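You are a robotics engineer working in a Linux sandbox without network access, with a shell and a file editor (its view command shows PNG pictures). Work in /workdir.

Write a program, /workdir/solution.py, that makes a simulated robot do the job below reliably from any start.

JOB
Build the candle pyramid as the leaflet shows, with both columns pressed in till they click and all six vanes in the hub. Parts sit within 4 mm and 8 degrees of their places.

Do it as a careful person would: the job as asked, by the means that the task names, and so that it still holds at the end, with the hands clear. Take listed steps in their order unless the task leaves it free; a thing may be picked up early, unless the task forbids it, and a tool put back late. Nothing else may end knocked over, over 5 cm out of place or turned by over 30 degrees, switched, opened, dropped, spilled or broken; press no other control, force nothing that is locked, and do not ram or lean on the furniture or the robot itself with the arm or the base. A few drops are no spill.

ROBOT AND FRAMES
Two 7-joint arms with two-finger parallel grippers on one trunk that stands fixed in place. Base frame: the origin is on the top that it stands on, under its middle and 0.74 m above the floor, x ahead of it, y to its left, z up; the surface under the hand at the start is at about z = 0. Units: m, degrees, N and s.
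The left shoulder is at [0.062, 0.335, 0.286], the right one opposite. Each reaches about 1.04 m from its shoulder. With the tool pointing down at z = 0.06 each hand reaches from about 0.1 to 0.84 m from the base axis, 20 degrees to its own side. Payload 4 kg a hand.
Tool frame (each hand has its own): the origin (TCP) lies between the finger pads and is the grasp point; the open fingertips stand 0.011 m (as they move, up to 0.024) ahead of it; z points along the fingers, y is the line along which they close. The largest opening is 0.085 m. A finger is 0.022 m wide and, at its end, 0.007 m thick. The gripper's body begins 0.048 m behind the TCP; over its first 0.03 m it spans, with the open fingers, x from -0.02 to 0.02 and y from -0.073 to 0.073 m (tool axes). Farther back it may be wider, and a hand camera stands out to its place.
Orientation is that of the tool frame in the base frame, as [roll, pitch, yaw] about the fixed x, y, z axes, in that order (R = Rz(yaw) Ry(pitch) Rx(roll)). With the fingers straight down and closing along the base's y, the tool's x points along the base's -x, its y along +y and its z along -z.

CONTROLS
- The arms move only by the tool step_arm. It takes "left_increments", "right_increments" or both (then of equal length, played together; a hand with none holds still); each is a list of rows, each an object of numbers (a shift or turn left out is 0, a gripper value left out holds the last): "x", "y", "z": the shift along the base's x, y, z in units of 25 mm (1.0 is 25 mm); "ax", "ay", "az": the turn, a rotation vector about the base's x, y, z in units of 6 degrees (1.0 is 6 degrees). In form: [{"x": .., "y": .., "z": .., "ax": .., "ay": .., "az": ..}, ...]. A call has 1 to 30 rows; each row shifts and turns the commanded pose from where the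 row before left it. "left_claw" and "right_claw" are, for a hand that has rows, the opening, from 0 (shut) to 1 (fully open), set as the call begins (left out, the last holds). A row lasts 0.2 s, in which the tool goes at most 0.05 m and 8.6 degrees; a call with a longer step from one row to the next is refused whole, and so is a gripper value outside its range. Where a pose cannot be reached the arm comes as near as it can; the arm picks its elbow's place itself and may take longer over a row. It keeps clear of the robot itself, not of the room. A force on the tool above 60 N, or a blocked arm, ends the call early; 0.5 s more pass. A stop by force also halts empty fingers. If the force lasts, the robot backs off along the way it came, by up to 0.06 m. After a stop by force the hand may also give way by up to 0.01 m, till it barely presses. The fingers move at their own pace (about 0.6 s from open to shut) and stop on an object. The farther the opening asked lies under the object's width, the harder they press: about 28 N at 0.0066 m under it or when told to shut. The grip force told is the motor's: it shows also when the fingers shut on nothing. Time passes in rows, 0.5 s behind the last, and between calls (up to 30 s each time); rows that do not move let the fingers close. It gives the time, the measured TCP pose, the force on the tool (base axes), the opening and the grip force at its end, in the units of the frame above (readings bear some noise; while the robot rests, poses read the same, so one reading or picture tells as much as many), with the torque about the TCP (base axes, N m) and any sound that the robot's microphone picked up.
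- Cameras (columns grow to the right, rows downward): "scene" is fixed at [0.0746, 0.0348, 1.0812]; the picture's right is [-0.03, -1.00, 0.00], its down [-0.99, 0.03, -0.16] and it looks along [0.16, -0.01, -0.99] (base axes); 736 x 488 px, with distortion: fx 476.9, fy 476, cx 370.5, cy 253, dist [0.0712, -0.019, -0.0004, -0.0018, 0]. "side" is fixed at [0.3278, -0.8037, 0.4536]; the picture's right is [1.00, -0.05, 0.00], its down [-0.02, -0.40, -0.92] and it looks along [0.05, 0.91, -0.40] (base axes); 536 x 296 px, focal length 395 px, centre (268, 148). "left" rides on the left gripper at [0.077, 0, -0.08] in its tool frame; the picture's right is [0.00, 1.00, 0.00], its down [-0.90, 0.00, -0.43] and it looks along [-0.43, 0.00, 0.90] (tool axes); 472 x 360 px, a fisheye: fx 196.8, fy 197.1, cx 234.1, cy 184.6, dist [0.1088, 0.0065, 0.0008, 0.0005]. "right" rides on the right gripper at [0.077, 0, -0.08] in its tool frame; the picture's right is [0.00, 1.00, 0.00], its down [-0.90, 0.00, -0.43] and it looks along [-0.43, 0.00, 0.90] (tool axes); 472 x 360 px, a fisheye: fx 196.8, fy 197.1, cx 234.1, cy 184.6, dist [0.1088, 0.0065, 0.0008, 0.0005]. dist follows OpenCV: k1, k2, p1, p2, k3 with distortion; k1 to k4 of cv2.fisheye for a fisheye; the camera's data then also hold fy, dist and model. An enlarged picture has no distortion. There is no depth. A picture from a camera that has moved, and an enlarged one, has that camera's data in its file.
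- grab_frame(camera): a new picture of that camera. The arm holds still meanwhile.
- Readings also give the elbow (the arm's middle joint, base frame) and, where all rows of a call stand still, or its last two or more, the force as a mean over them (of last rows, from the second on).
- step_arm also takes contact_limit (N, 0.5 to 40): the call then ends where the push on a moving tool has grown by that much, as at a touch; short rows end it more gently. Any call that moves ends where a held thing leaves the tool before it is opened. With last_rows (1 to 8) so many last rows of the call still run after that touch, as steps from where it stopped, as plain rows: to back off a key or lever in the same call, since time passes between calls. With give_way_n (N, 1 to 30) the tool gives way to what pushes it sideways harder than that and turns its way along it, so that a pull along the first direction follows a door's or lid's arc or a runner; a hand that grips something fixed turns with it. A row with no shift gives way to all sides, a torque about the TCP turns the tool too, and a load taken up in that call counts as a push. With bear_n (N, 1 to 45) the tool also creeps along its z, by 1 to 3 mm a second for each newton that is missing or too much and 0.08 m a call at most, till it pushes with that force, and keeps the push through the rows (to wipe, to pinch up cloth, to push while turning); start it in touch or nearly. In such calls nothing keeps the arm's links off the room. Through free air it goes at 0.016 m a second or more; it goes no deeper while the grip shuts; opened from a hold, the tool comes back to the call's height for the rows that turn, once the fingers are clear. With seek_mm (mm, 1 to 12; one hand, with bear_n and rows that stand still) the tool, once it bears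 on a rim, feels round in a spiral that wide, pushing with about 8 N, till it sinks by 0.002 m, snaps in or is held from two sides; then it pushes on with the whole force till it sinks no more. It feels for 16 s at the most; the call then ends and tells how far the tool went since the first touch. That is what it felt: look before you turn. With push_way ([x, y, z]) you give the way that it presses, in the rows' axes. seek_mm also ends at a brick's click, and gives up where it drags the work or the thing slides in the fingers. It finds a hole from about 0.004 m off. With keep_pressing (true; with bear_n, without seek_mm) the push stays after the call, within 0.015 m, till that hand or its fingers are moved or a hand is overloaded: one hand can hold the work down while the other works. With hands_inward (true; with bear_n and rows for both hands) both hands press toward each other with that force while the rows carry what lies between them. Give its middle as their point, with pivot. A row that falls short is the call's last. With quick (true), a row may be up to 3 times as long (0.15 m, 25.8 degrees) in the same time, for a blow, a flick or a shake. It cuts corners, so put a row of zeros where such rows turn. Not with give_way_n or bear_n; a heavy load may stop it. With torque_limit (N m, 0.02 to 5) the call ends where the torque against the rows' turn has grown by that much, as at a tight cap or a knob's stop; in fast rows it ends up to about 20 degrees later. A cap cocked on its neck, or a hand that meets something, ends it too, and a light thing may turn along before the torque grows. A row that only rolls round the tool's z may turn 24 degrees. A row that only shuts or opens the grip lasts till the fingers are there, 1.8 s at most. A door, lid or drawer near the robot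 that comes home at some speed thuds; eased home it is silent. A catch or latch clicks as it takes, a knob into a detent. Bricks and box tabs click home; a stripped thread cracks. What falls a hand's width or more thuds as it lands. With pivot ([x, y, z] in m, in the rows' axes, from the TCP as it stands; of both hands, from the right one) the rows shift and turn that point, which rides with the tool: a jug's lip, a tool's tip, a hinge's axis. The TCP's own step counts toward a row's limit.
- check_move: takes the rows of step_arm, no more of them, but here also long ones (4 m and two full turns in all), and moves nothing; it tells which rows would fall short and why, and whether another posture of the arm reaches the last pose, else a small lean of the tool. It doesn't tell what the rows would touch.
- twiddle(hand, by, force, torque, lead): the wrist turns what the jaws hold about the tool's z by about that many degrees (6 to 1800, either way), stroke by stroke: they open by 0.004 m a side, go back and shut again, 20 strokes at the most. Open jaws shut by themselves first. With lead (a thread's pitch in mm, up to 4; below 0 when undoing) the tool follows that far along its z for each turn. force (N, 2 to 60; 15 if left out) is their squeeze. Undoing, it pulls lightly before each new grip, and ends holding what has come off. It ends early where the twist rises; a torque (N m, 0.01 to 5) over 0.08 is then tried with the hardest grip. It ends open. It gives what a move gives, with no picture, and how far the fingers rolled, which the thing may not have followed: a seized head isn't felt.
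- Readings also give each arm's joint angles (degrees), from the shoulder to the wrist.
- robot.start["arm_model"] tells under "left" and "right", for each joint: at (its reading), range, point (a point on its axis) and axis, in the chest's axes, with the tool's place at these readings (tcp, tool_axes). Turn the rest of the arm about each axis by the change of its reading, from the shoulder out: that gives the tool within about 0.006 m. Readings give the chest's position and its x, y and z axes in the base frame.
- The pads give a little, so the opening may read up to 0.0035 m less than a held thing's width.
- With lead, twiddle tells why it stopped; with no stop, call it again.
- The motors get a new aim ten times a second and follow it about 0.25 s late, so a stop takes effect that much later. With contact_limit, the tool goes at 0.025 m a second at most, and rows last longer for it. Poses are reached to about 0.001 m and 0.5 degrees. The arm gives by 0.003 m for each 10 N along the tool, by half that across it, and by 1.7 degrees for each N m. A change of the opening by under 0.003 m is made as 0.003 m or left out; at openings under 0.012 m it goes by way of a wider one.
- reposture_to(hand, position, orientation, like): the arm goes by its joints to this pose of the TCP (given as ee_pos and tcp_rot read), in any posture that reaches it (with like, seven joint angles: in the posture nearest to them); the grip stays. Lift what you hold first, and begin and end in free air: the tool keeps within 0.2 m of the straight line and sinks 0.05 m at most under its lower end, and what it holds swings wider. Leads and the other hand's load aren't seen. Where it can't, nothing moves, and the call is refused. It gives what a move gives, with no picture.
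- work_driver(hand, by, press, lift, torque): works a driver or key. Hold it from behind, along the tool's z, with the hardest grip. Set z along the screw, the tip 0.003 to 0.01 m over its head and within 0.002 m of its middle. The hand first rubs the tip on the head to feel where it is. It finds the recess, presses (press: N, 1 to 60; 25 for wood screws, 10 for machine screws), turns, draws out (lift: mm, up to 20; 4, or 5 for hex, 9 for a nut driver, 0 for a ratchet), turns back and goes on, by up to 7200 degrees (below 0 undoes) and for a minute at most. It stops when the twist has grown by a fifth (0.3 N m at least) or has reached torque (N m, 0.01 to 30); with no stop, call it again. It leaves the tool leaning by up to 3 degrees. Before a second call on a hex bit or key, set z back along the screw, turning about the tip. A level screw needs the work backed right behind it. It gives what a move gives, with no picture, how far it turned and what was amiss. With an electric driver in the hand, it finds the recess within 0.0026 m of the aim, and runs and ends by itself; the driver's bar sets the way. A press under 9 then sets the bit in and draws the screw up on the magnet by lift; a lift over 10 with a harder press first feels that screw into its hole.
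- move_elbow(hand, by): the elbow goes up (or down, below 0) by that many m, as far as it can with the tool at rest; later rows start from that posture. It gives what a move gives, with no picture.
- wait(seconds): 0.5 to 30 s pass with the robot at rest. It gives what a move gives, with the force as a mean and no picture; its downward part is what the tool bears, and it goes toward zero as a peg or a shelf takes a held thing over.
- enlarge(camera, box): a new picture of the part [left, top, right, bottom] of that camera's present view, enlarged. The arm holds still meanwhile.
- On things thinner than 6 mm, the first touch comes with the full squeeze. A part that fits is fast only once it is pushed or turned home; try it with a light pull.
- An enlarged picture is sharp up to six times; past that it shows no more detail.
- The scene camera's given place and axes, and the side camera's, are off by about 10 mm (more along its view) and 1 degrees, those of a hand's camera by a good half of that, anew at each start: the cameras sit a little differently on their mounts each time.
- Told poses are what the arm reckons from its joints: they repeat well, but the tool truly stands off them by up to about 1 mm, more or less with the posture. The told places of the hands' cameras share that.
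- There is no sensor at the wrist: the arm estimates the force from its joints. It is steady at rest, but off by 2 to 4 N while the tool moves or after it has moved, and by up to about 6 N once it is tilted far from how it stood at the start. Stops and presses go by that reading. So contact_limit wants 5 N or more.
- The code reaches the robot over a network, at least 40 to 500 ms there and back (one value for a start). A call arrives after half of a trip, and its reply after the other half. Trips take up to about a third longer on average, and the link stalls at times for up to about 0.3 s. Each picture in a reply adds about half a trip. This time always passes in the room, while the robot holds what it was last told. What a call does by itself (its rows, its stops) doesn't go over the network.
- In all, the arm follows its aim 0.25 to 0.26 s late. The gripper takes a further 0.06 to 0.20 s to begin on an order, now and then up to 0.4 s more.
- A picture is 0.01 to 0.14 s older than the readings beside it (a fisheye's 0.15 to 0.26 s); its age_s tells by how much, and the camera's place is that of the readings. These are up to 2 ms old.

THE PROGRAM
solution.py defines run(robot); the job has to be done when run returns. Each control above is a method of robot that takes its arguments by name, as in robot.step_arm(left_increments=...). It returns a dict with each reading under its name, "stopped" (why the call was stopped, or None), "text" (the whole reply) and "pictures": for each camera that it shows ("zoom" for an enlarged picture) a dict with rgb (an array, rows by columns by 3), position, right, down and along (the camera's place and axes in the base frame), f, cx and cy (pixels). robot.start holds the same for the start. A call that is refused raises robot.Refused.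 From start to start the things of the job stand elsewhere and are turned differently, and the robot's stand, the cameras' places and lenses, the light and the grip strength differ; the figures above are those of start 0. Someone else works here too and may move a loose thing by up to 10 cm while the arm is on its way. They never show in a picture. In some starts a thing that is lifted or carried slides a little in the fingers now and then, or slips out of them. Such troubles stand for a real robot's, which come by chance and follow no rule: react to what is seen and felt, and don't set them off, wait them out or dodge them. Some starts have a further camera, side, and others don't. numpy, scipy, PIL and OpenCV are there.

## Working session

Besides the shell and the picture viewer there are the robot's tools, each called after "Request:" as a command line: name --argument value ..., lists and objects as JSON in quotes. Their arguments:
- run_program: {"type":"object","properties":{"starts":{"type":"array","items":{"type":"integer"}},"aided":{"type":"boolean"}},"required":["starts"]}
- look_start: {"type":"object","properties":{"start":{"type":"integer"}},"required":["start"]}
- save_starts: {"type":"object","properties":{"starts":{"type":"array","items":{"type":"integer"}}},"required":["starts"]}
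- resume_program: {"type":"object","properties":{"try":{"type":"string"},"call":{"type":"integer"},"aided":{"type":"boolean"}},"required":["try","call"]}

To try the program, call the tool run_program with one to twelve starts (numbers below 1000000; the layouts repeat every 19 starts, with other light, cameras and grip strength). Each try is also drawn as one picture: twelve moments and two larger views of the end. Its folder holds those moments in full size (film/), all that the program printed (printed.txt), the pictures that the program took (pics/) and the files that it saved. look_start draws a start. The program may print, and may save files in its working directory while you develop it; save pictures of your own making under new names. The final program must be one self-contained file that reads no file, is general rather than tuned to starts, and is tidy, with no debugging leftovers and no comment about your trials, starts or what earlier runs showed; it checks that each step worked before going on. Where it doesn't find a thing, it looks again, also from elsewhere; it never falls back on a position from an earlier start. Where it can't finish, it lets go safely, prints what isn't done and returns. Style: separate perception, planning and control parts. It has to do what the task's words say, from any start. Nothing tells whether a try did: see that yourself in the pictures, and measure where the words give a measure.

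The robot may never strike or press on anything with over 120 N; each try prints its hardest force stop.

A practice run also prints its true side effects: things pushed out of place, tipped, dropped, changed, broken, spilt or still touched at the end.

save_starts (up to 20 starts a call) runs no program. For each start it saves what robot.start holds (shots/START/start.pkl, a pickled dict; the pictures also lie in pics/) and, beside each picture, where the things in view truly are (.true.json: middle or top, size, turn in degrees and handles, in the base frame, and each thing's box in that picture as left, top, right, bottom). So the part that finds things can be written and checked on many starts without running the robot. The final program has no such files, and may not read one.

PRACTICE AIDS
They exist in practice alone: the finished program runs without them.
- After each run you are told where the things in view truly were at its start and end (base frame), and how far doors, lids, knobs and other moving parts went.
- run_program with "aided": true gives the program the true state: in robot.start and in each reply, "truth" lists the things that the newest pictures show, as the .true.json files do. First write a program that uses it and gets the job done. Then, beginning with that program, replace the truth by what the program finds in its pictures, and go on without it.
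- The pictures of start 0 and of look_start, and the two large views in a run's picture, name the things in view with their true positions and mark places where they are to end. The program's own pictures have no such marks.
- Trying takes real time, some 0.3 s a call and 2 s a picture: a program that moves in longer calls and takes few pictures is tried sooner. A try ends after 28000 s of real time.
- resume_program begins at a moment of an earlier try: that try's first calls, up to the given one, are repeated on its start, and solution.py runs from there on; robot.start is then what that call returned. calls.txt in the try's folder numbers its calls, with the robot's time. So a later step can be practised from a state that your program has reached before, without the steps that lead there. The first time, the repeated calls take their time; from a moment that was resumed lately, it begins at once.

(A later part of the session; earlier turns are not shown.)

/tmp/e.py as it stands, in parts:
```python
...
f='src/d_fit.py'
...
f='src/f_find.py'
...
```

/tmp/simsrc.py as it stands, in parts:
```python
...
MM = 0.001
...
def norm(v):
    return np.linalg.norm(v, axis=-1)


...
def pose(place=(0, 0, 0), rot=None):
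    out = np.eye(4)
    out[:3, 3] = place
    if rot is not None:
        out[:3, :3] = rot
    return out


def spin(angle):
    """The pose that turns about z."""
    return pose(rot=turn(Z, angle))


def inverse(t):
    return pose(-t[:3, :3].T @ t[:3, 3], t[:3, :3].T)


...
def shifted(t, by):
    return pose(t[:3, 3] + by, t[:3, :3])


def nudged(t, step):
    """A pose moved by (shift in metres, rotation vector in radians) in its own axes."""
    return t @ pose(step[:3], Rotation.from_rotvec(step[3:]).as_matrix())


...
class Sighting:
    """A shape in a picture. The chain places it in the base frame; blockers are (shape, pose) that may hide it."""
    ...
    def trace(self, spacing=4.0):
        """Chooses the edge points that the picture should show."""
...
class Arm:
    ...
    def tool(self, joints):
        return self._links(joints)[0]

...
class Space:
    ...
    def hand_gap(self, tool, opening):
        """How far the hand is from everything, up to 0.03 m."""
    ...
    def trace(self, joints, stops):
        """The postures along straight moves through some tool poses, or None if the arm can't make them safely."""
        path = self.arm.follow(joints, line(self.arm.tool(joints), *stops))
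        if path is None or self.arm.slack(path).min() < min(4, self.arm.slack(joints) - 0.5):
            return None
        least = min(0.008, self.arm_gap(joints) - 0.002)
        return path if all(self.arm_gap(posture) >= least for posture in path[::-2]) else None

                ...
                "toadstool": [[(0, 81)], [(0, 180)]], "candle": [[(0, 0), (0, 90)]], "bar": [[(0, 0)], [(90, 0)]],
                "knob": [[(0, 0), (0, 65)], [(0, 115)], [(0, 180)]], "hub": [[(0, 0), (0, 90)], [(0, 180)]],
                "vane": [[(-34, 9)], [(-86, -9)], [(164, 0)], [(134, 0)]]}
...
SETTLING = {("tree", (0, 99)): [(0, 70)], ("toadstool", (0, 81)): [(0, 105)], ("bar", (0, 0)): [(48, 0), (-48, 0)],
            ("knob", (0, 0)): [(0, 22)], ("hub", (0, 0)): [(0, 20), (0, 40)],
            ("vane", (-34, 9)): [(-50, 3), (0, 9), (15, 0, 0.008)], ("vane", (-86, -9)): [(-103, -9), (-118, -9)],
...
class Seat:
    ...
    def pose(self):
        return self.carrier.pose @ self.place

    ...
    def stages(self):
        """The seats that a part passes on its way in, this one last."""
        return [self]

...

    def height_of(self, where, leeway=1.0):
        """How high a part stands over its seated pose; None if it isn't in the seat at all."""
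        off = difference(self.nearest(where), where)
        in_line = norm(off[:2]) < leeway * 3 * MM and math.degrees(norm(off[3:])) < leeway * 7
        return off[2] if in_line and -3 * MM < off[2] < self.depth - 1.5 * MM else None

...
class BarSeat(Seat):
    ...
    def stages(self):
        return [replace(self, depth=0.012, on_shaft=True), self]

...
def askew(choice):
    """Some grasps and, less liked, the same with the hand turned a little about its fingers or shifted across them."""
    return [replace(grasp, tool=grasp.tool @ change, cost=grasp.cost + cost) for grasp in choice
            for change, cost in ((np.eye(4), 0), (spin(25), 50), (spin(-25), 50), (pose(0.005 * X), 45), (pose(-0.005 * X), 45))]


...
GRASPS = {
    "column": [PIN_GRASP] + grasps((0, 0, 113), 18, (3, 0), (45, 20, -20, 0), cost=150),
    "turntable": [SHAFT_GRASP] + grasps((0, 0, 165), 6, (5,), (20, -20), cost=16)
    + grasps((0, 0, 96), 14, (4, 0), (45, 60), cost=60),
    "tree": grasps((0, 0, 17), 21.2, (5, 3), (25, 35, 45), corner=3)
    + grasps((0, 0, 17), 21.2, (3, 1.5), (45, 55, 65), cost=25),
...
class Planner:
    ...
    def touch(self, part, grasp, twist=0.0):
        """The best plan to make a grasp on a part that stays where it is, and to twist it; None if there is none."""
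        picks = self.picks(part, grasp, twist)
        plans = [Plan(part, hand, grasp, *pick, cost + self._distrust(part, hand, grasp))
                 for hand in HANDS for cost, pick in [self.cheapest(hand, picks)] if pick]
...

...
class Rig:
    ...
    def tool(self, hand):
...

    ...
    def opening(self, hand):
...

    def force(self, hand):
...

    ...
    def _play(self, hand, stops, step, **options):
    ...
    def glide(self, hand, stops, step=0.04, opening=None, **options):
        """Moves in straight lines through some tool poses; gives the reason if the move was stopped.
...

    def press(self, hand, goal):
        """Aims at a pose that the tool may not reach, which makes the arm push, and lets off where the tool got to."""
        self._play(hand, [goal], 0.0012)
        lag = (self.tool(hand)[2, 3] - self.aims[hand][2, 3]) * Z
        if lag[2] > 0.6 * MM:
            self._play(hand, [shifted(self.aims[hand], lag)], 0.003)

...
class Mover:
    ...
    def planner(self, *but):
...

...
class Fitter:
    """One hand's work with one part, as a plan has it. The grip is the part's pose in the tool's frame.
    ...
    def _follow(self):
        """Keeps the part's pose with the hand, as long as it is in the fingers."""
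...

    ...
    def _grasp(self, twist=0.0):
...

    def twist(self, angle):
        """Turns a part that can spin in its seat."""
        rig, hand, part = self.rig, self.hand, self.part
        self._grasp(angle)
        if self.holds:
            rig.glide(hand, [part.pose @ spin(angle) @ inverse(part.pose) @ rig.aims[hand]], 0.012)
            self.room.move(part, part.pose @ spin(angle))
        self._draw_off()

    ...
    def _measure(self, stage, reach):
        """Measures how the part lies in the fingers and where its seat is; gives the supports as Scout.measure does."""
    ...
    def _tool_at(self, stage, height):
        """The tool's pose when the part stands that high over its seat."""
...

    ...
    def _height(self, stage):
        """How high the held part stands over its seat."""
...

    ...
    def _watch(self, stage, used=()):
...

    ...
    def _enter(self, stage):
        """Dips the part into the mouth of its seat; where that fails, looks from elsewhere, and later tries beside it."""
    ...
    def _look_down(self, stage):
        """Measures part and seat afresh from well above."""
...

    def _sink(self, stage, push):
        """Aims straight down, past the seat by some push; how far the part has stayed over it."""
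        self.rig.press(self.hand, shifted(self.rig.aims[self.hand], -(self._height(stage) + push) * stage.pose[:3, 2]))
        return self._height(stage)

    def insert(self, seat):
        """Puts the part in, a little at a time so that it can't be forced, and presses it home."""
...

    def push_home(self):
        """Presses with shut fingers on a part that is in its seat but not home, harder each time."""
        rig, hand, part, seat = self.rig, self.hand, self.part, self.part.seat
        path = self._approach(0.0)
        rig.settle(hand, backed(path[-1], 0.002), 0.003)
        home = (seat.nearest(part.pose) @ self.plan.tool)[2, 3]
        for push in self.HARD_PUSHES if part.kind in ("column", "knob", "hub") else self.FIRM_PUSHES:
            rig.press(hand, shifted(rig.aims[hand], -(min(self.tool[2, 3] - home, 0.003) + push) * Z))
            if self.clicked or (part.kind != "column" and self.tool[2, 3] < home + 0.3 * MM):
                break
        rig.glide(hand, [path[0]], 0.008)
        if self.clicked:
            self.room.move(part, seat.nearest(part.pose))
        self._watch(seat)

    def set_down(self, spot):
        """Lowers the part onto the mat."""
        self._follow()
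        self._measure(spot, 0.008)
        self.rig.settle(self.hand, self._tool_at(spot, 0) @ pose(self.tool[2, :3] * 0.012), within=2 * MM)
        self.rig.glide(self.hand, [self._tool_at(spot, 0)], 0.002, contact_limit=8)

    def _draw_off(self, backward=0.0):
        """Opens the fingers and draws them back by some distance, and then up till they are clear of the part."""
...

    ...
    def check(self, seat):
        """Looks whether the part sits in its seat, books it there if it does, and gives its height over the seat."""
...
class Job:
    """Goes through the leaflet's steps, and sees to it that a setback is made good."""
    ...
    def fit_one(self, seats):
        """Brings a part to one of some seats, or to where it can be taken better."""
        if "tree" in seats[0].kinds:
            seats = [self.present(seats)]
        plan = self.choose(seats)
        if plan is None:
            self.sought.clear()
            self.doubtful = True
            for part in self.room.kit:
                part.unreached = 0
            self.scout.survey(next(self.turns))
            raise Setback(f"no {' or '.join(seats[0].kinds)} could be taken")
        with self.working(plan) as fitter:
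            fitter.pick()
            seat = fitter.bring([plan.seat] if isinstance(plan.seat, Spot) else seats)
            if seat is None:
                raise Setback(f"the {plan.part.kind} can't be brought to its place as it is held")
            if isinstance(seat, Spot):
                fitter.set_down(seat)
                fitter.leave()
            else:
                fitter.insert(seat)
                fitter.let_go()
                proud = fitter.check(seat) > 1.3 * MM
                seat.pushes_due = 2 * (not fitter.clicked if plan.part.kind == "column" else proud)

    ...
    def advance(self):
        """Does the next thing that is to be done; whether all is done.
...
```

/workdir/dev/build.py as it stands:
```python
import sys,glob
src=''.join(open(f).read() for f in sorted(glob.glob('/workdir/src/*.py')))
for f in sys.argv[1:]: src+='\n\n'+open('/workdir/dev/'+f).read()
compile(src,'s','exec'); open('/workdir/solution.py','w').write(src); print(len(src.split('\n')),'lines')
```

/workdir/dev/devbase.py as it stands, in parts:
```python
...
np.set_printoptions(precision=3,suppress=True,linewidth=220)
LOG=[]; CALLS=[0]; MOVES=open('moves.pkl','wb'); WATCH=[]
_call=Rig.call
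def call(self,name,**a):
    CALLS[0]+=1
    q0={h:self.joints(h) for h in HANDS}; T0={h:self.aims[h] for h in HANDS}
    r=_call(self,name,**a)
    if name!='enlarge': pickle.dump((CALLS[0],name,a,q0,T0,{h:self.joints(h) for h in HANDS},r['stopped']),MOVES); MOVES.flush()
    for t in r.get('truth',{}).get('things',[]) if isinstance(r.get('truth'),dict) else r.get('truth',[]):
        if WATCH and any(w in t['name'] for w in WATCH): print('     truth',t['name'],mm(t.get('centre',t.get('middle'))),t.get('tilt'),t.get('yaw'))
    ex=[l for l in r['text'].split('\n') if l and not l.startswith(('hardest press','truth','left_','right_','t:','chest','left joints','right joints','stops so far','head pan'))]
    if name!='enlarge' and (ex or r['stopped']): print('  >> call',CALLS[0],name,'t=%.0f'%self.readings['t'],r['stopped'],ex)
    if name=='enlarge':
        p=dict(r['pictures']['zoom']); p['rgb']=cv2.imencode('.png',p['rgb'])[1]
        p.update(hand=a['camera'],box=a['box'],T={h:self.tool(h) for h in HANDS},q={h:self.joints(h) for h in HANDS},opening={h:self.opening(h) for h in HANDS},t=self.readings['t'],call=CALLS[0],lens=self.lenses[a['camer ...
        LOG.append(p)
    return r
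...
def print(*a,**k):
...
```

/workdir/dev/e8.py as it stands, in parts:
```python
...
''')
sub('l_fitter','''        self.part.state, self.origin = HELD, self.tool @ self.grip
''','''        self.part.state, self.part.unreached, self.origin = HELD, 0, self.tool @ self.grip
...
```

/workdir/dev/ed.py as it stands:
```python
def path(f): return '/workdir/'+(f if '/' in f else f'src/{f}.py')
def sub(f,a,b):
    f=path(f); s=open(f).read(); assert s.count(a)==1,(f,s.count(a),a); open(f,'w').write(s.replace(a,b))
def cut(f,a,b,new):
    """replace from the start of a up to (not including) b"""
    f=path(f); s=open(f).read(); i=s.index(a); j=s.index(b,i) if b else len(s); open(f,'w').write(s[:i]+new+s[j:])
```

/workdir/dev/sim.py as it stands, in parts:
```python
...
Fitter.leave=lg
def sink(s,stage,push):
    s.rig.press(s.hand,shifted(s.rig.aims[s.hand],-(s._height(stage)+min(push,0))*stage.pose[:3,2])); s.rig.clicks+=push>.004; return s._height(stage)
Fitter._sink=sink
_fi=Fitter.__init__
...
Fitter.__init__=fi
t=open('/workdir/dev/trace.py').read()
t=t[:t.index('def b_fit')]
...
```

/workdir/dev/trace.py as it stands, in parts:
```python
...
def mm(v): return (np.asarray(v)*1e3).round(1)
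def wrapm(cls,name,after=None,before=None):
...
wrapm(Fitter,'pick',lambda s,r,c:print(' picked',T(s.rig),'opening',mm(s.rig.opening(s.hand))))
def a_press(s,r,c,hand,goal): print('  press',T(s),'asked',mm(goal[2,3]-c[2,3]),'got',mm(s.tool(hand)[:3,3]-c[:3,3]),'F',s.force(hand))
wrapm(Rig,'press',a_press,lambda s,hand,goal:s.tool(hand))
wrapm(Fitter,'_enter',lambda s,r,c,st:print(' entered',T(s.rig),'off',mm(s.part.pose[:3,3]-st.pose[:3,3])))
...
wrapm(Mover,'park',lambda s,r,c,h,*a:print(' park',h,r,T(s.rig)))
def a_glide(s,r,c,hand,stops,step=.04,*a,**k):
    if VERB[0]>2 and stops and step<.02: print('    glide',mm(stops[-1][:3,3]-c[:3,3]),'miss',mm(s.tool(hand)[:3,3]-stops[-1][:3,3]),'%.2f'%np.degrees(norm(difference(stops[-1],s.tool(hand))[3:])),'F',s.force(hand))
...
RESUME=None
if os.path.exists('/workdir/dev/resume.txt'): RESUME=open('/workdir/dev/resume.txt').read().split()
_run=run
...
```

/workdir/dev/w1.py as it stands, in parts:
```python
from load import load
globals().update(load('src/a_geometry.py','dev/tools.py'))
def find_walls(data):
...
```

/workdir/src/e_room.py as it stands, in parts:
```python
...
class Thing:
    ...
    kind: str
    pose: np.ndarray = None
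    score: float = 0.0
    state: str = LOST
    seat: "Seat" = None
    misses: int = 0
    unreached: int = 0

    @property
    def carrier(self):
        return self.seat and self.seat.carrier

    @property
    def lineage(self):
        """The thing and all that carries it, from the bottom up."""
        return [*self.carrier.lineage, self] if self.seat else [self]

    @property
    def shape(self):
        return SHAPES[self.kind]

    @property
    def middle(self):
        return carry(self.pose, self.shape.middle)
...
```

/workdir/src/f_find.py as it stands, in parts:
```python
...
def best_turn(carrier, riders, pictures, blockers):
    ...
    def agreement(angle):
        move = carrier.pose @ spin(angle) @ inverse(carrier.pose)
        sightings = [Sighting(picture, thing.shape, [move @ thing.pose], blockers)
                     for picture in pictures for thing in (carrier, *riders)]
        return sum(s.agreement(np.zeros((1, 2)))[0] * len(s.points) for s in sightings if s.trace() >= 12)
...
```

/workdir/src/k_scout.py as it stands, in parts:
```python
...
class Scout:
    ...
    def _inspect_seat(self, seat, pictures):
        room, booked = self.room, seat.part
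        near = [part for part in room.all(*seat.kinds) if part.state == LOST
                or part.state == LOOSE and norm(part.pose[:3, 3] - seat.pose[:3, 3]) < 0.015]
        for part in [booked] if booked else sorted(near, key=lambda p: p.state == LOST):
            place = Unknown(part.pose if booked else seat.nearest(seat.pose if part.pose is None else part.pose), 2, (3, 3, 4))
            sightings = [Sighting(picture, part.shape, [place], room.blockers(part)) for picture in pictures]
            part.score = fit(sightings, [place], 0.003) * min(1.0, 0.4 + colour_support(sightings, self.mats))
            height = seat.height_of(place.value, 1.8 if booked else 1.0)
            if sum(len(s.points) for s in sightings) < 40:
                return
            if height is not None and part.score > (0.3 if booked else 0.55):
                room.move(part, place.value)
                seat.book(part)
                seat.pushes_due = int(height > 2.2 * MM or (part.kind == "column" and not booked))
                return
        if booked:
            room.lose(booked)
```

```bash
cd /workdir; grep -v "^ watch\|^ park" runs/020_start46/dev.txt | awk '!/truth/ || !seen[$0]++' | sed 's/part \[.*off/off/' | cut -c1-170 | head -120
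```

```text
 LOSE knob loose [334.6 397.9   8.5]
     truth red column knob [282.  -9. 160.] 4 93.0
     truth red column knob [334. 396.   9.] 134 -80.0
 STUDY t1209 c692 [334.7 397.1   9. ] lean 135 heading -94 pics 3 .. 5
SURVEY t1209 c692 lost [] ba84 ho97 ra94 tu74 hu93 ba93 co87 co89 va92 va92 va92 va90 va89 va88 ca94 ca90 ca97 ca86 tr41 tr88 to87 kn97 kn98 cpu 5

PLAN t1209 c692 knob [334.7 397.1   9. ] lean 135 left Spot cost 8/207 tilt 45 side 86 cpu 19
 confirm 0.84 [-0.5 -0.7 -0. ] 1.7 pic 6
     truth red column knob [332. 397.   9.] 134 -78.0
     truth red column knob [332. 398.  37.] 134 -79.0
 picked t1241 c702 opening 17.9
     truth red column knob [328. 401. 234.] 134 -79.0
     truth red column knob [ 162. -160.  228.] 64 140.0
     truth red column knob [ 161. -160.   80.] 63 140.0
 meas l sup 0.59 0.00 0.00 off [ 0.2  0.2 69.9] 0.9 pic 7
     truth red column knob [ 161. -160.   22.] 63 141.0
     truth red column knob [ 160. -160.   10.] 63 140.0
 LOSE knob held [ 159.5 -160.1   10.7]
     truth red column knob [ 183. -162.    9.] 138 8.0
     truth red column knob [ 173. -158.    9.] 148 -21.0
     truth red column knob [ 172. -158.    9.] 147 -22.0
 STUDY t1320 c734 [ 172.6 -157.9    8.6] lean 149 heading -7 pics 11 .. 14
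SURVEY t1320 c734 lost [] ba84 ho97 ra94 tu74 hu93 ba93 co87 co89 va92 va92 va92 va90 va89 va88 ca94 ca90 ca97 ca86 tr41 tr88 to87 kn94 kn98 cpu 24

PLAN t1320 c734 knob [ 172.6 -157.9    8.6] lean 149 left Spot cost 24/252 tilt 39 side 173 cpu 39
 confirm 0.69 [0.6 0.1 0. ] 0.2 pic 15
     truth red column knob [ 172. -159.    9.] 148 -23.0
     truth red column knob [ 173. -158.   39.] 147 -23.0
 picked t1362 c745 opening 17.6
     truth red column knob [ 160. -109.  353.] 147 -23.0
     truth red column knob [228. -22. 367.] 84 -97.0
     truth red column knob [ 160. -161.  352.] 64 -149.0
     truth red column knob [ 161. -160.   79.] 64 -150.0
 meas l sup 0.88 0.00 0.00 off [-0.2  0.2 68.5] 1.3 pic 16
     truth red column knob [ 161. -160.   22.] 65 -149.0
     truth red column knob [ 161. -160.   11.] 65 -149.0
 LOSE knob held [ 160.2 -160.1   10.7]
     truth red column knob [ 165. -161.    9.] 95 -81.0
     truth red column knob [ 165. -161.    9.] 92 -86.0
 STUDY t1446 c777 [ 165.1 -161.2    8.9] lean 101 heading 1 pics 20 .. 23
SURVEY t1446 c777 lost [] ba84 ho97 ra94 tu74 hu93 ba93 co87 co89 va92 va92 va92 va90 va89 va88 ca94 ca90 ca97 ca86 tr41 tr88 to87 kn100 kn98 cpu 46

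PLAN t1446 c777 knob [ 165.1 -161.2    8.9] lean 101 left Spot cost 28/239 tilt 36 side -179 cpu 54
 confirm 0.73 [ 0.3  0.  -0. ] 1.1 pic 24
     truth red column knob [ 165. -162.    9.] 93 -85.0
     truth red column knob [ 165. -162.   39.] 92 -85.0
 picked t1478 c787 opening 17.6
     truth red column knob [ 165. -162.  173.] 92 -85.0
     truth red column knob [140. -17. 128.] 61 -124.0
     truth red column knob [ 152. -111.  173.] 14 -157.0
     truth red column knob [ 161. -160.   81.] 14 -157.0
     truth red column knob [ 160. -160.   81.] 14 -157.0
 meas l sup 0.93 0.00 0.00 off [ 2.   0.3 69.5] 6.5 pic 25
     truth red column knob [ 161. -160.   23.] 20 -156.0
     truth red column knob [ 159. -160.   12.] 20 -156.0
 LOSE knob held [ 160.2 -159.7   11.6]
     truth red column knob [ 152. -161.    9.] 0 -160.0
 STUDY t1573 c826 [ 152.8 -160.6    8.8] lean 0 heading 0 pics 29 .. 31
SURVEY t1573 c826 lost [] ba84 ho97 ra94 tu74 hu93 ba93 co87 co89 va92 va92 va92 va90 va89 va88 ca94 ca90 ca97 ca86 tr41 tr88 to87 kn94 kn98 cpu 67

PLAN t1573 c826 knob [ 152.8 -160.6    8.8] lean 0 left Seat cost 32/99 tilt 30 side 45 cpu 71
 confirm 0.92 [ 0.3  0.5 -0.1] 1.2 pic 32
     truth red column knob [ 152. -161.   39.] 0 -160.0
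 picked t1591 c834 opening 17.6
     truth red column knob [281. 118. 240.] 0 -157.0
 meas l sup 0.99 0.75 0.80 off [-0.2 -0.5 80.1] 0.3 pic 33
     truth red column knob [281. 119. 182.] 1 -157.0
 meas lr sup 0.99 0.76 0.84 off [-0.5 -0.8 22.5] 0.9 pic 34
     truth red column knob [281. 120. 172.] 5 -157.0
 meas lr sup 0.97 0.87 0.90 off [ 0.1  0.8 12.8] 4.7 pic 36
     truth red column knob [281. 120. 172.] 1 -156.0
     truth red column knob [281. 120. 172.] 1 -157.0
 meas lr sup 0.97 0.88 0.88 off [-0.2  0.7 13.6] 0.6 pic 38
     truth red column knob [282. 119. 172.] 0 -157.0
     truth red column knob [282. 119. 171.] 0 -157.0
     truth red column knob [282. 119. 167.] 0 -157.0
  press t1614 c851 asked -5.8 got [ 0.4  0.3 -4.3] F [ 2.3 -2.7  0.4]
 entered t1614 c851 off [-0.   0.1  8. ]
     truth red column knob [282. 119. 165.] 0 -157.0
  press t1616 c853 asked -4.0 got [-0.1 -0.5 -1.8] F [ 0.2 -0.7  0.5]
  press t1620 c855 asked -4.0 got [ 0.1 -0.1 -0.4] F [ 0.5 -0.8  0.4]
     truth red column knob [282. 119. 164.] 0 -157.0
  press t1623 c857 asked -5.0 got [ 0.3  0.2 -0.8] F [ 0.  -0.5 -0.4]
 inserted t1623 c857 clicked False off [ 0.2 -0.2  5. ] F [ 0.  -0.5 -0.4]
 meas lr sup 0.91 0.97 0.91 off [-0.1 -0.6  4.3] 1.0 pic 40

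PLAN t1626 c861 knob [282.2 119.1 163.9] lean 1 left NoneType cost 0/13 tilt 1 side -29 cpu 74
 confirm 0.98 [-0.2  0.4  0.1] 0.7 pic 42
     truth red column knob [282.  -9. 160.] 3 93.0
     truth red column knob [282. 119. 162.] 8 -156.0
     truth red column knob [282. 119. 162.] 8 -157.0
  press t1642 c869 asked -11.3 got [ 0.6 -1.  -4.6] F [ 4.2 -2.2  3.1]
     truth red column knob [283. 118. 161.] 7 -156.0
     truth red column knob [282. 119. 161.] 6 -156.0
  press t1648 c871 asked -15.6 got [-0.2  0.7 -1.3] F [ 1.8 -0.2 -0.1]
     truth red column knob [283. 118. 160.] 4 -157.0
     truth red column knob [282. 119. 160.] 2 -156.0
  press t1654 c873 asked -18.9 got [-0.3  0.4 -1.5] F [2.1 0.3 3.8]
 meas lr sup 0.91 0.88 0.90 off [ 0.8 -0.4  1. ] 2.1 pic 43
Not fitted: 1 hub, 6 vane
END real 579 cpu 75 calls 878
```

```bash
cd /workdir/dev; cat > /tmp/e5.py <<'E'
import sys; sys.path.insert(0,'/workdir/dev')
from ed import *
sub('h_grasp','"knob": [[(0, 0), (0, 65)], [(0, 115)], [(0, 180)]]','"knob": [[(0, 0)], [(0, 92)], [(0, 140)]]')
sub('h_grasp','("knob", (0, 0)): [(0, 22)]','("knob", (0, 0)): [(0, 14), (0, 26)]')
sub('l_fitter','self.rig.glide(self.hand, [self._tool_at(spot, 0)], 0.002, contact_limit=8)','self.rig.glide(self.hand, [shifted(self._tool_at(spot, 0), -MM * Z)], 0.002, contact_limit=8)')
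sub('i_control','''    def press(self, hand, goal):
        """Aims at a pose that the tool may not reach, which makes the arm push, and lets off where the tool got to."""
        self._play(hand, [goal], 0.0012)''','''    def press(self, hand, *goals):
        """Aims at poses that the tool may not reach, which makes the arm push, and lets off where the tool got to."""
        self._play(hand, goals, 0.0012)''')
sub('l_fitter','''    def _sink(self, stage, push):
        """Aims straight down, past the seat by some push; how far the part has stayed over it."""
        self.rig.press(self.hand, shifted(self.rig.aims[self.hand], -(self._height(stage) + push) * stage.pose[:3, 2]))
        return self._height(stage)
''','''    def _sink(self, stage, push, twists=()):
        """Aims straight down, past the seat by some push, and twists there; how far the part has stayed over the seat."""
        goal = shifted(self.rig.aims[self.hand], -(self._height(stage) + push) * stage.pose[:3, 2])
        self.rig.press(self.hand, goal, *(stage.pose @ spin(angle) @ inverse(stage.pose) @ goal for angle in twists))
        return self._height(stage)
''')
sub('dev/trace.py',"def a_press(s,r,c,hand,goal):","def a_press(s,r,c,hand,goal,*a):")
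sub('dev/trace.py',"lambda s,hand,goal:s.tool(hand))","lambda s,hand,*a:s.tool(hand))")
sub('dev/sim.py',"def sink(s,stage,push):","def sink(s,stage,push,tw=()):")
sub('dev/devbase.py',"""        if WATCH and any(w in t['name'] for w in WATCH): print('     truth',t['name'],mm(t.get('centre',t.get('middle'))),t.get('tilt'),t.get('yaw'))
""","""        if WATCH and any(w in t['name'] for w in WATCH):
            msg=' '.join(map(str,('     truth',t['name'],mm(t.get('centre',t.get('middle'))),t.get('tilt'),t.get('yaw'))))
            if msg not in SAID[-6:]: print(msg); SAID.append(msg)
""")
sub('dev/devbase.py','WATCH=[]','WATCH=[]; SAID=[]')
E
python3 /tmp/e5.py; cat > x3.py <<'E'
WATCH.append('knob')
_ins=Fitter.insert
def ins(s,seat):
    _ins(s,seat)
    for push in (.003,.005,.008,.011):
        h=s._height(seat)
        h2=s._sink(seat,push-h,(10,-10,0)); print(' TWIST push',push,mm(h),'->',mm(h2),'opening',mm(s.rig.opening(s.hand)))
        if h2<.0003: break
    s._measure(seat,.002)
Fitter.insert=ins
def build(s):
    s.advance()
    seat=[q for q in s.steps[5] if q.part.pose[1,3]<0][0]
    part=seat.part
    plan=s.mover.planner(part).touch(part,GRASPS['knob'][0],20); f=Fitter(s.scout,plan)
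    f._grasp(20); f.grip=inverse(f.tool)@part.pose; print('grasped',f.holds,mm(f._height(seat)))
    for push in (.003,.005,.008,.011):
        h=f._height(seat)
        h2=f._sink(seat,push-h,(10,-10,0)); print(' TWIST push',push,mm(h),'->',mm(h2),'opening',mm(s.rig.opening(f.hand)))
        if h2<.0003: break
    f._draw_off(); f._watch(seat); f.check(seat)
Job.build=build
E
cd ..; echo "019_start48 513" > dev/resume.txt; python3 dev/build.py devbase.py trace.py x3.py; python3 -c "import solution"; rm -f moves.pkl
```

```text
3025 lines
```

Request:
resume_program --try "019_start48" --call 513 --aided true

```text
start 48: the program ran to its end; ended at 1018 s after 66 calls; force stops 0; side effects: none; picture: runs/021_start48/film.png
truly, at the start (base frame, m): round pyramid base middle [0.337, 0.031, 0.015], turned -93.0 degrees; red column knob middle [0.26, -0.369, 0.009], turned -127.0 degrees; red column knob middle [0.081, -0.214, 0.009], turned -161.0 degrees; white turntable middle [0.591, -0.203, 0.095], turned -131.0 degrees; small toadstool middle [0.306, -0.357, 0.018], turned 5.0 degrees; small fir tree middle [0.156, -0.272, 0.027], turned -56.0 degrees; small fir tree middle [0.225, -0.193, 0.027], turned -177.0 degrees; red candle middle [0.369, -0.246, 0.034], turned -87.0 degrees; red candle middle [0.372, -0.301, 0.034], turned -87.0 degrees; red candle middle [0.429, -0.243, 0.034], turned -87.0 degrees; red candle middle [0.432, -0.298, 0.034], turned -87.0 degrees; cross bar middle [0.481, 0.036, 0.005], turned 80.0 degrees; red vane hub middle [0.106, -0.043, 0.011], turned 81.0 degrees; wooden vane middle [0.183, -0.079, 0.006], turned -98.0 degrees; wooden vane middle [0.475, 0.341, 0.006], turned -168.0 degrees;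 wooden vane middle [0.37, 0.329, 0.011], turned -100.0 degrees
truly, at the end (base frame, m): round pyramid base middle [0.337, 0.032, 0.015], turned -93.0 degrees; red column knob middle [0.34, 0.096, 0.16], turned 94.0 degrees; red column knob middle [0.334, -0.031, 0.162], turned -141.0 degrees; white turntable middle [0.337, 0.032, 0.099], turned -152.0 degrees; small toadstool middle [0.361, 0.031, 0.044], turned -40.0 degrees; small fir tree middle [0.323, 0.011, 0.053], turned 155.0 degrees; small fir tree middle [0.325, 0.054, 0.053], turned -139.0 degrees; red candle middle [0.389, -0.015, 0.046], turned -59.0 degrees; red candle middle [0.286, 0.079, 0.046], turned -74.0 degrees; red candle middle [0.282, -0.011, 0.046], turned 170.0 degrees; red candle middle [0.393, 0.075, 0.046], turned 163.0 degrees; cross bar middle [0.337, 0.031, 0.146], turned 88.0 degrees; red vane hub middle [0.106, -0.043, 0.011], turned 81.0 degrees; wooden vane middle [0.183, -0.079, 0.006], turned -98.0 degrees; wooden vane middle [0.475, 0.341, 0.006], turned -168.0 degrees; wooden vane middle [0.37, 0.329, 0.011], turned -100.0 degrees
```

```bash
cd /workdir; grep -v "^ watch\|^ park" runs/021_start48/dev.txt | sed 's/part \[.*off/off/' | cut -c1-170 | head -120
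```

```text
PLAN t888 c513 knob [ 260.6 -368.6    8.5] lean 0 right Seat cost 32/121 tilt 30 side 63 cpu 4
     truth red column knob [ 260. -369.    9.] 0 -127.0
     truth red column knob [335. -31. 162.] 9 -158.0
 confirm 0.93 [ 0.4 -0.1  0. ] 0.7 pic 0
     truth red column knob [ 260. -370.    9.] 2 -140.0
     truth red column knob [ 261. -370.   39.] 2 -140.0
 picked t905 c521 opening 17.7
     truth red column knob [ 260. -370.   39.] 2 -140.0
     truth red column knob [339.  97. 240.] 2 94.0
     truth red column knob [339.  97. 240.] 1 94.0
 meas r sup 0.98 0.96 0.96 off [-1.9  1.3 80.4] 1.0 pic 1
     truth red column knob [341.  95. 181.] 2 94.0
     truth red column knob [335. -31. 162.] 9 -158.0
 meas rl sup 0.99 0.69 0.73 off [ 0.8 -0.8 21.9] 1.2 pic 2
     truth red column knob [340.  96. 172.] 2 94.0
 meas rl sup 0.95 0.78 0.85 off [-0.1  0.2 13.1] 0.9 pic 4
     truth red column knob [340.  95. 171.] 2 94.0
     truth red column knob [340.  95. 167.] 2 94.0
  press t929 c536 asked -6.0 got [ 0.   0.1 -4.5] F [-0.8  2.5  0.2]
 entered t929 c536 off [-0.1 -0.5  8. ]
     truth red column knob [341.  96. 166.] 2 94.0
     truth red column knob [340.  96. 166.] 2 94.0
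  press t932 c538 asked -4.0 got [ 0.4  0.2 -0.9] F [-1.1  2.3  0.3]
     truth red column knob [341.  96. 165.] 2 94.0
     truth red column knob [335. -31. 162.] 9 -158.0
  press t936 c540 asked -4.0 got [ 0.2  0.3 -1.1] F [-1.6  2.5  2. ]
  press t939 c542 asked -3.9 got [ 0.1  0.1 -0.3] F [-2.   2.3  2.4]
  press t942 c544 asked -5.0 got [-0.1 -0.1  0. ] F [-1.9  2.   2.1]
 inserted t942 c544 clicked False off [0.4 0.  5.7] F [-1.9  2.   2.1]
     truth red column knob [341.  96. 164.] 1 94.0
     truth red column knob [341.  96. 164.] 2 94.0
  press t951 c547 asked -3.0 got [-0.1  0.  -1.1] F [-0.3 -0.3  0.8]
 TWIST push 0.003 5.7 -> 4.6 opening 17.7
     truth red column knob [340.  96. 162.] 2 93.0
     truth red column knob [340.  96. 162.] 2 94.0
     truth red column knob [340.  96. 162.] 1 94.0
  press t960 c550 asked -5.0 got [-0.1  0.2 -1.4] F [ 1.4 -0.3  1. ]
 TWIST push 0.005 4.6 -> 3.2 opening 17.7
     truth red column knob [341.  96. 160.] 4 88.0
     truth red column knob [335. -31. 162.] 9 -158.0
     truth red column knob [340.  96. 160.] 4 94.0
     truth red column knob [335. -31. 162.] 9 -157.0
  press t969 c553 asked -8.0 got [-0.6 -0.1 -2.6] F [2.3 2.4 0.2]
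 TWIST push 0.008 3.2 -> 0.6 opening 17.7
     truth red column knob [340.  96. 160.] 5 84.0
     truth red column knob [340.  96. 160.] 5 93.0
     truth red column knob [340.  96. 160.] 5 94.0
  press t980 c556 asked -11.1 got [-0.4  0.3 -1.8] F [0.4 1.3 2.4]
 TWIST push 0.011 0.6 -> -1.2 opening 17.7
 meas rl sup 0.78 0.57 0.71 off [-0.4  1.   0.2] 1.1 pic 6
     truth red column knob [339.  96. 160.] 4 94.0
     truth red column knob [334. -31. 162.] 9 -157.0
     truth red column knob [340.  96. 160.] 4 94.0
     truth red column knob [335. -31. 162.] 9 -157.0
 meas rl sup 0.80 0.58 0.72 off [-0.4  0.  -0.2] 0.6 pic 8

PLAN t983 c562 knob [334.2 -31.  162.3] lean 0 right NoneType cost 0/22 tilt 0 side -73 cpu 7
 confirm 0.95 [ 0.1 -0.4  0. ] 0.5 pic 10
grasped True 2.1
     truth red column knob [334. -31. 162.] 7 -141.0
  press t1003 c572 asked -3.2 got [-0.7  0.5 -1.9] F [ 0.7 -1.3 -1.6]
 TWIST push 0.003 2.1 -> 0.2 opening 17.7
 meas rl sup 0.83 0.64 0.68 off [0.3 0.7 1.9] 1.6 pic 11
Not fitted: 1 hub, 6 vane
END real 358 cpu 8 calls 579
```

```bash
cd /workdir/dev; cat > /tmp/e6.py <<'E'
import sys; sys.path.insert(0,'/workdir/dev')
from ed import *
cut('l_fitter','    def _sink','    def push_home','''    def _sink(self, stage, push, twists=()):
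        """Aims some way down from where the part stands, and twists it there; how high it is then over its seat."""
        goal = shifted(self.rig.aims[self.hand], -push * stage.pose[:3, 2])
        self.rig.press(self.hand, goal, *(swung(goal, stage.pose, angle) for angle in twists))
        return self._height(stage)

    def _wring(self, seat):
        """Works a knob down its tight pin by twisting it to and fro under a light push; a hard one would jam it askew."""
        space, opening = self.mover.space(self.hand), self.rig.opening(self.hand)
        home = shifted(self.tool, -self._height(seat) * Z)
        twists = [angle for angle in (15, -15) if space.hand_gap(swung(home, seat.pose, angle), opening) > MM] + [0]
        for push in self.TWISTING_PUSHES:
            if self._sink(seat, min(push, self._height(seat) + 0.6 * push), twists) < 0.7 * MM:
                self._measure(seat, 0.002)
                if self._height(seat) < MM:
                    return

    def insert(self, seat):
        """Puts the part in, a little at a time so that it can't be forced, and presses it home."""
        self._follow()
        self._look_down(seat.stages[0])
        for stage in seat.stages:
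            self._enter(stage)
            if self.part.kind == "knob":
                return self._wring(seat)
            while (height := self._height(stage)) > 0.002:
                if self._sink(stage, min(height, 0.004)) > height - 0.8 * MM:
                    break
        self._sink(seat, self.GENTLE_PUSH + min(self._height(seat), 0.002))
        for push in self.HARD_PUSHES if self.plan.grasp is PIN_GRASP and self._height(seat) < 0.005 else ():
            if not self.clicked:
                self._sink(seat, push)

''')
sub('l_fitter','''    SLIPS = ''','''    TWISTING_PUSHES = (0.005, 0.005, 0.005, 0.006, 0.006, 0.007, 0.008, 0.01, 0.012, 0.014)
    SLIPS = ''')
sub('l_fitter','[part.pose @ spin(angle) @ inverse(part.pose) @ rig.aims[hand]]','[swung(rig.aims[hand], part.pose, angle)]')
sub('a_geometry','''def nudged(''','''def swung(t, pivot, angle):
    """A pose turned about the z axis of another."""
    return pivot @ spin(angle) @ inverse(pivot) @ t


def nudged(''')
sub('f_find','''        move = carrier.pose @ spin(angle) @ inverse(carrier.pose)
        sightings = [Sighting(picture, thing.shape, [move @ thing.pose], blockers)''','''        sightings = [Sighting(picture, thing.shape, [swung(thing.pose, carrier.pose, angle)], blockers)''')
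sub('h_grasp','''    @property
    def guides(self):
        """The things that tell where the seat is."""''','''    @property
    def leeway(self):
        """How high a part may stand over the seat before it is pressed again."""
        return 0.003 if "knob" in self.kinds else 1.3 * MM

    @property
    def guides(self):
        """The things that tell where the seat is."""''')
sub('h_grasp','''    def height_of(self, where, leeway=1.0):''','''    def height_of(self, where, lenience=1.0):''')
sub('h_grasp','norm(off[:2]) < leeway * 3 * MM and math.degrees(norm(off[3:])) < leeway * 7','norm(off[:2]) < lenience * 3 * MM and math.degrees(norm(off[3:])) < lenience * 7')
sub('m_job','proud = fitter.check(seat) > 1.3 * MM','proud = fitter.check(seat) > seat.leeway')
sub('k_scout','int(height > 2.2 * MM or','int(height > max(seat.leeway, 2.2 * MM) or')
cut('dev/sim.py','def sink(s','Fitter._sink','''def sink(s,stage,push,tw=()):
    h=s._height(stage); g=shifted(s.rig.aims[s.hand],-min(push,h)*stage.pose[:3,2]); s.rig.press(s.hand,g,*(swung(g,stage.pose,a) for a in tw)); s.rig.clicks+=push-h>.004; return s._height(stage)
''')
sub('dev/trace.py',"def a_glide(","""def a_play(s,r,c,hand,stops,step,**k):
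    if step==.0012: FMAX[0]=s.force(hand)
FMAX=[0]; wrapm(Rig,'_play',a_play)
def a_glide(""")
sub('dev/trace.py',"'got',mm(s.tool(hand)[:3,3]-c[:3,3]),'F',s.force(hand))","'got',mm(s.tool(hand)[:3,3]-c[:3,3]),'Fmax',FMAX[0],'F',s.force(hand),'tw' if a else '')")
E
python3 /tmp/e6.py; cat > x3.py <<'E'
WATCH.append('knob')
def build(s): s.advance()
Job.build=build
Job.finish=lambda s:None
E
cd ..; python3 dev/build.py devbase.py trace.py x3.py; python3 -c "import solution"; rm -f moves.pkl
```

```text
3033 lines
```

Request:
resume_program --try "019_start48" --call 513 --aided true

```text
start 48: the program ran to its end; ended at 968 s after 39 calls; force stops 0; side effects: none; picture: runs/022_start48/film.png
truly, at the start (base frame, m): round pyramid base middle [0.337, 0.031, 0.015], turned -93.0 degrees; red column knob middle [0.26, -0.369, 0.009], turned -127.0 degrees; red column knob middle [0.081, -0.214, 0.009], turned -161.0 degrees; white turntable middle [0.591, -0.203, 0.095], turned -131.0 degrees; small toadstool middle [0.306, -0.357, 0.018], turned 5.0 degrees; small fir tree middle [0.156, -0.272, 0.027], turned -56.0 degrees; small fir tree middle [0.225, -0.193, 0.027], turned -177.0 degrees; red candle middle [0.369, -0.246, 0.034], turned -87.0 degrees; red candle middle [0.372, -0.301, 0.034], turned -87.0 degrees; red candle middle [0.429, -0.243, 0.034], turned -87.0 degrees; red candle middle [0.432, -0.298, 0.034], turned -87.0 degrees; cross bar middle [0.481, 0.036, 0.005], turned 80.0 degrees; red vane hub middle [0.106, -0.043, 0.011], turned 81.0 degrees; wooden vane middle [0.183, -0.079, 0.006], turned -98.0 degrees; wooden vane middle [0.475, 0.341, 0.006], turned -168.0 degrees; wooden vane middle [0.37, 0.329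, 0.011], turned -100.0 degrees
truly, at the end (base frame, m): round pyramid base middle [0.337, 0.032, 0.015], turned -93.0 degrees; red column knob middle [0.341, 0.096, 0.161], turned 94.0 degrees; red column knob middle [0.335, -0.031, 0.162], turned -158.0 degrees; white turntable middle [0.337, 0.032, 0.099], turned -153.0 degrees; small toadstool middle [0.362, 0.031, 0.044], turned -40.0 degrees; small fir tree middle [0.324, 0.011, 0.053], turned 155.0 degrees; small fir tree middle [0.326, 0.054, 0.053], turned -139.0 degrees; red candle middle [0.389, -0.015, 0.046], turned -59.0 degrees; red candle middle [0.286, 0.08, 0.046], turned -74.0 degrees; red candle middle [0.282, -0.01, 0.046], turned 169.0 degrees; red candle middle [0.393, 0.075, 0.046], turned 162.0 degrees; cross bar middle [0.337, 0.033, 0.146], turned 87.0 degrees; red vane hub middle [0.106, -0.043, 0.011], turned 81.0 degrees; wooden vane middle [0.183, -0.079, 0.006], turned -98.0 degrees; wooden vane middle [0.475, 0.341, 0.006], turned -168.0 degrees; wooden vane middle [0.37, 0.329, 0.011], turned -100.0 degrees
```

```bash
cd /workdir; grep -v "^ watch\|^ park\|\[33[45]\. -31" runs/022_start48/dev.txt | sed 's/part \[.*off/off/' | cut -c1-170 | head -120
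```

```text
PLAN t888 c513 knob [ 260.6 -368.6    8.5] lean 0 right Seat cost 32/121 tilt 30 side 63 cpu 3
     truth red column knob [ 260. -369.    9.] 0 -127.0
 confirm 0.95 [ 0.3 -0.2  0.1] 0.6 pic 0
     truth red column knob [ 259. -371.    9.] 1 -142.0
     truth red column knob [ 260. -371.   39.] 1 -142.0
 picked t905 c521 opening 17.7
     truth red column knob [ 259. -371.   39.] 1 -142.0
     truth red column knob [339.  99. 239.] 1 92.0
     truth red column knob [338.  99. 239.] 1 92.0
 meas r sup 0.96 0.93 0.93 off [-1.5  1.5 79.7] 1.5 pic 1
     truth red column knob [340.  98. 181.] 1 92.0
 meas rl sup 0.99 0.70 0.70 off [-0.3  1.8 21.4] 1.0 pic 2
     truth red column knob [340.  96. 172.] 0 92.0
 meas rl sup 0.94 0.72 0.82 off [-0.1  0.2 12.4] 1.4 pic 4
     truth red column knob [340.  96. 173.] 1 92.0
     truth red column knob [341.  96. 172.] 1 92.0
     truth red column knob [340.  96. 167.] 1 92.0
  press t929 c536 asked -5.5 got [-0.7  0.4 -4.5] Fmax [-1.8  2.2  2. ] F [-1.5  2.5  0.9] 
 entered t929 c536 off [-0.3  0.   7.5]
     truth red column knob [341.  96. 164.] 1 92.0
  press t936 c538 asked -5.0 got [ 0.4  0.1 -2.6] Fmax [-1.5  1.2  1. ] F [-1.4  1.9 -2.3] tw
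     truth red column knob [341.  96. 163.] 1 93.0
  press t942 c540 asked -5.0 got [ 0.4  0.  -1.4] Fmax [-0.8  1.1  2.5] F [ 0.4  2.2 -2.5] tw
     truth red column knob [341.  96. 162.] 2 94.0
     truth red column knob [341.  96. 162.] 1 94.0
  press t949 c542 asked -5.0 got [-0.3  0.2 -0.9] Fmax [-1.4  1.5  6.1] F [-0.5  2.6 -1.3] tw
     truth red column knob [341.  96. 161.] 2 94.0
  press t957 c544 asked -6.0 got [ 0.1 -0.2 -0.9] Fmax [-0.4  2.9  7.4] F [ 0.3  3.2 -0.7] tw
  press t964 c546 asked -5.4 got [ 0.2  0.3 -1.1] Fmax [-0.8  1.8  5.2] F [-0.3  2.3 -1.6] tw
 meas rl sup 0.81 0.58 0.73 off [0.5 0.6 0.9] 0.2 pic 6
 inserted t964 c548 clicked False off [0.5 0.6 0.9] F [-0.3  2.3 -1.6]
 meas rl sup 0.83 0.59 0.76 off [ 0.4 -0.   0.3] 2.7 pic 8
END real 220 cpu 6 calls 552
```

```bash
cd /workdir; ls; ls dev src; wc -l src/*; cat dev/simall.sh; cat dev/build.py; cat dev/resume.txt
```

```text
dev
pics
runs
shots
solution.py
src
start0
view
dev:
base.py
build.py
c1.py
c2.py
col.py
d1.py
d10.py
d11.py
d12.py
d13.py
d14.py
d15.py
d16.py
d17.py
d18.py
d19.py
d2.py
d3.py
d4.py
d5.py
d6.py
d7.py
d8.py
d9.py
dbg.py
devbase.py
drop.py
dropall.sh
e1.py
e2.py
e3.py
e4.py
e5.py
e6.py
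e7.py
e8.py
e9.py
e_1.py
ed.py
exp.py
f1.py
f2.py
fake.py
k0.py
k1.py
kin.py
kn.py
lg.py
load.py
mont.py
p1.py
p2.py
p3.py
p4.py
p5.py
p6.py
r1.py
resume.txt
rp.py
s1.py
sh1.py
sh2.py
sh3.py
show.py
sim.py
simall.sh
sm.py
sv.py
t1.py
tools.py
trace.py
v1.py
v2.py
v3.py
v4.py
v5.py
v6.py
v7.py
w1.py
x1.py
x2.py
x3.py

src:
a_geometry.py
b_shapes_core.py
c_kit.py
d_fit.py
e_room.py
f_find.py
g_motion.py
h_grasp.py
i_control.py
j_mover.py
k_scout.py
l_fitter.py
m_job.py
   149 src/a_geometry.py
   154 src/b_shapes_core.py
   146 src/c_kit.py
   252 src/d_fit.py
   135 src/e_room.py
   401 src/f_find.py
   305 src/g_motion.py
   446 src/h_grasp.py
   158 src/i_control.py
    99 src/j_mover.py
   198 src/k_scout.py
   283 src/l_fitter.py
   182 src/m_job.py
  2908 total
#!/bin/bash
# simall.sh RUN...: offline builds, two at a time
mkdir -p /tmp/so; cd /workdir/dev
printf '%s\n' "$@" | xargs -P2 -I{} sh -c 'mkdir -p /tmp/so/{}; python3 -u sim.py {} > /tmp/so/{}/dev.txt 2>&1'
import sys,glob
src=''.join(open(f).read() for f in sorted(glob.glob('/workdir/src/*.py')))
for f in sys.argv[1:]: src+='\n\n'+open('/workdir/dev/'+f).read()
compile(src,'s','exec'); open('/workdir/solution.py','w').write(src); print(len(src.split('\n')),'lines')
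019_start48 513
```

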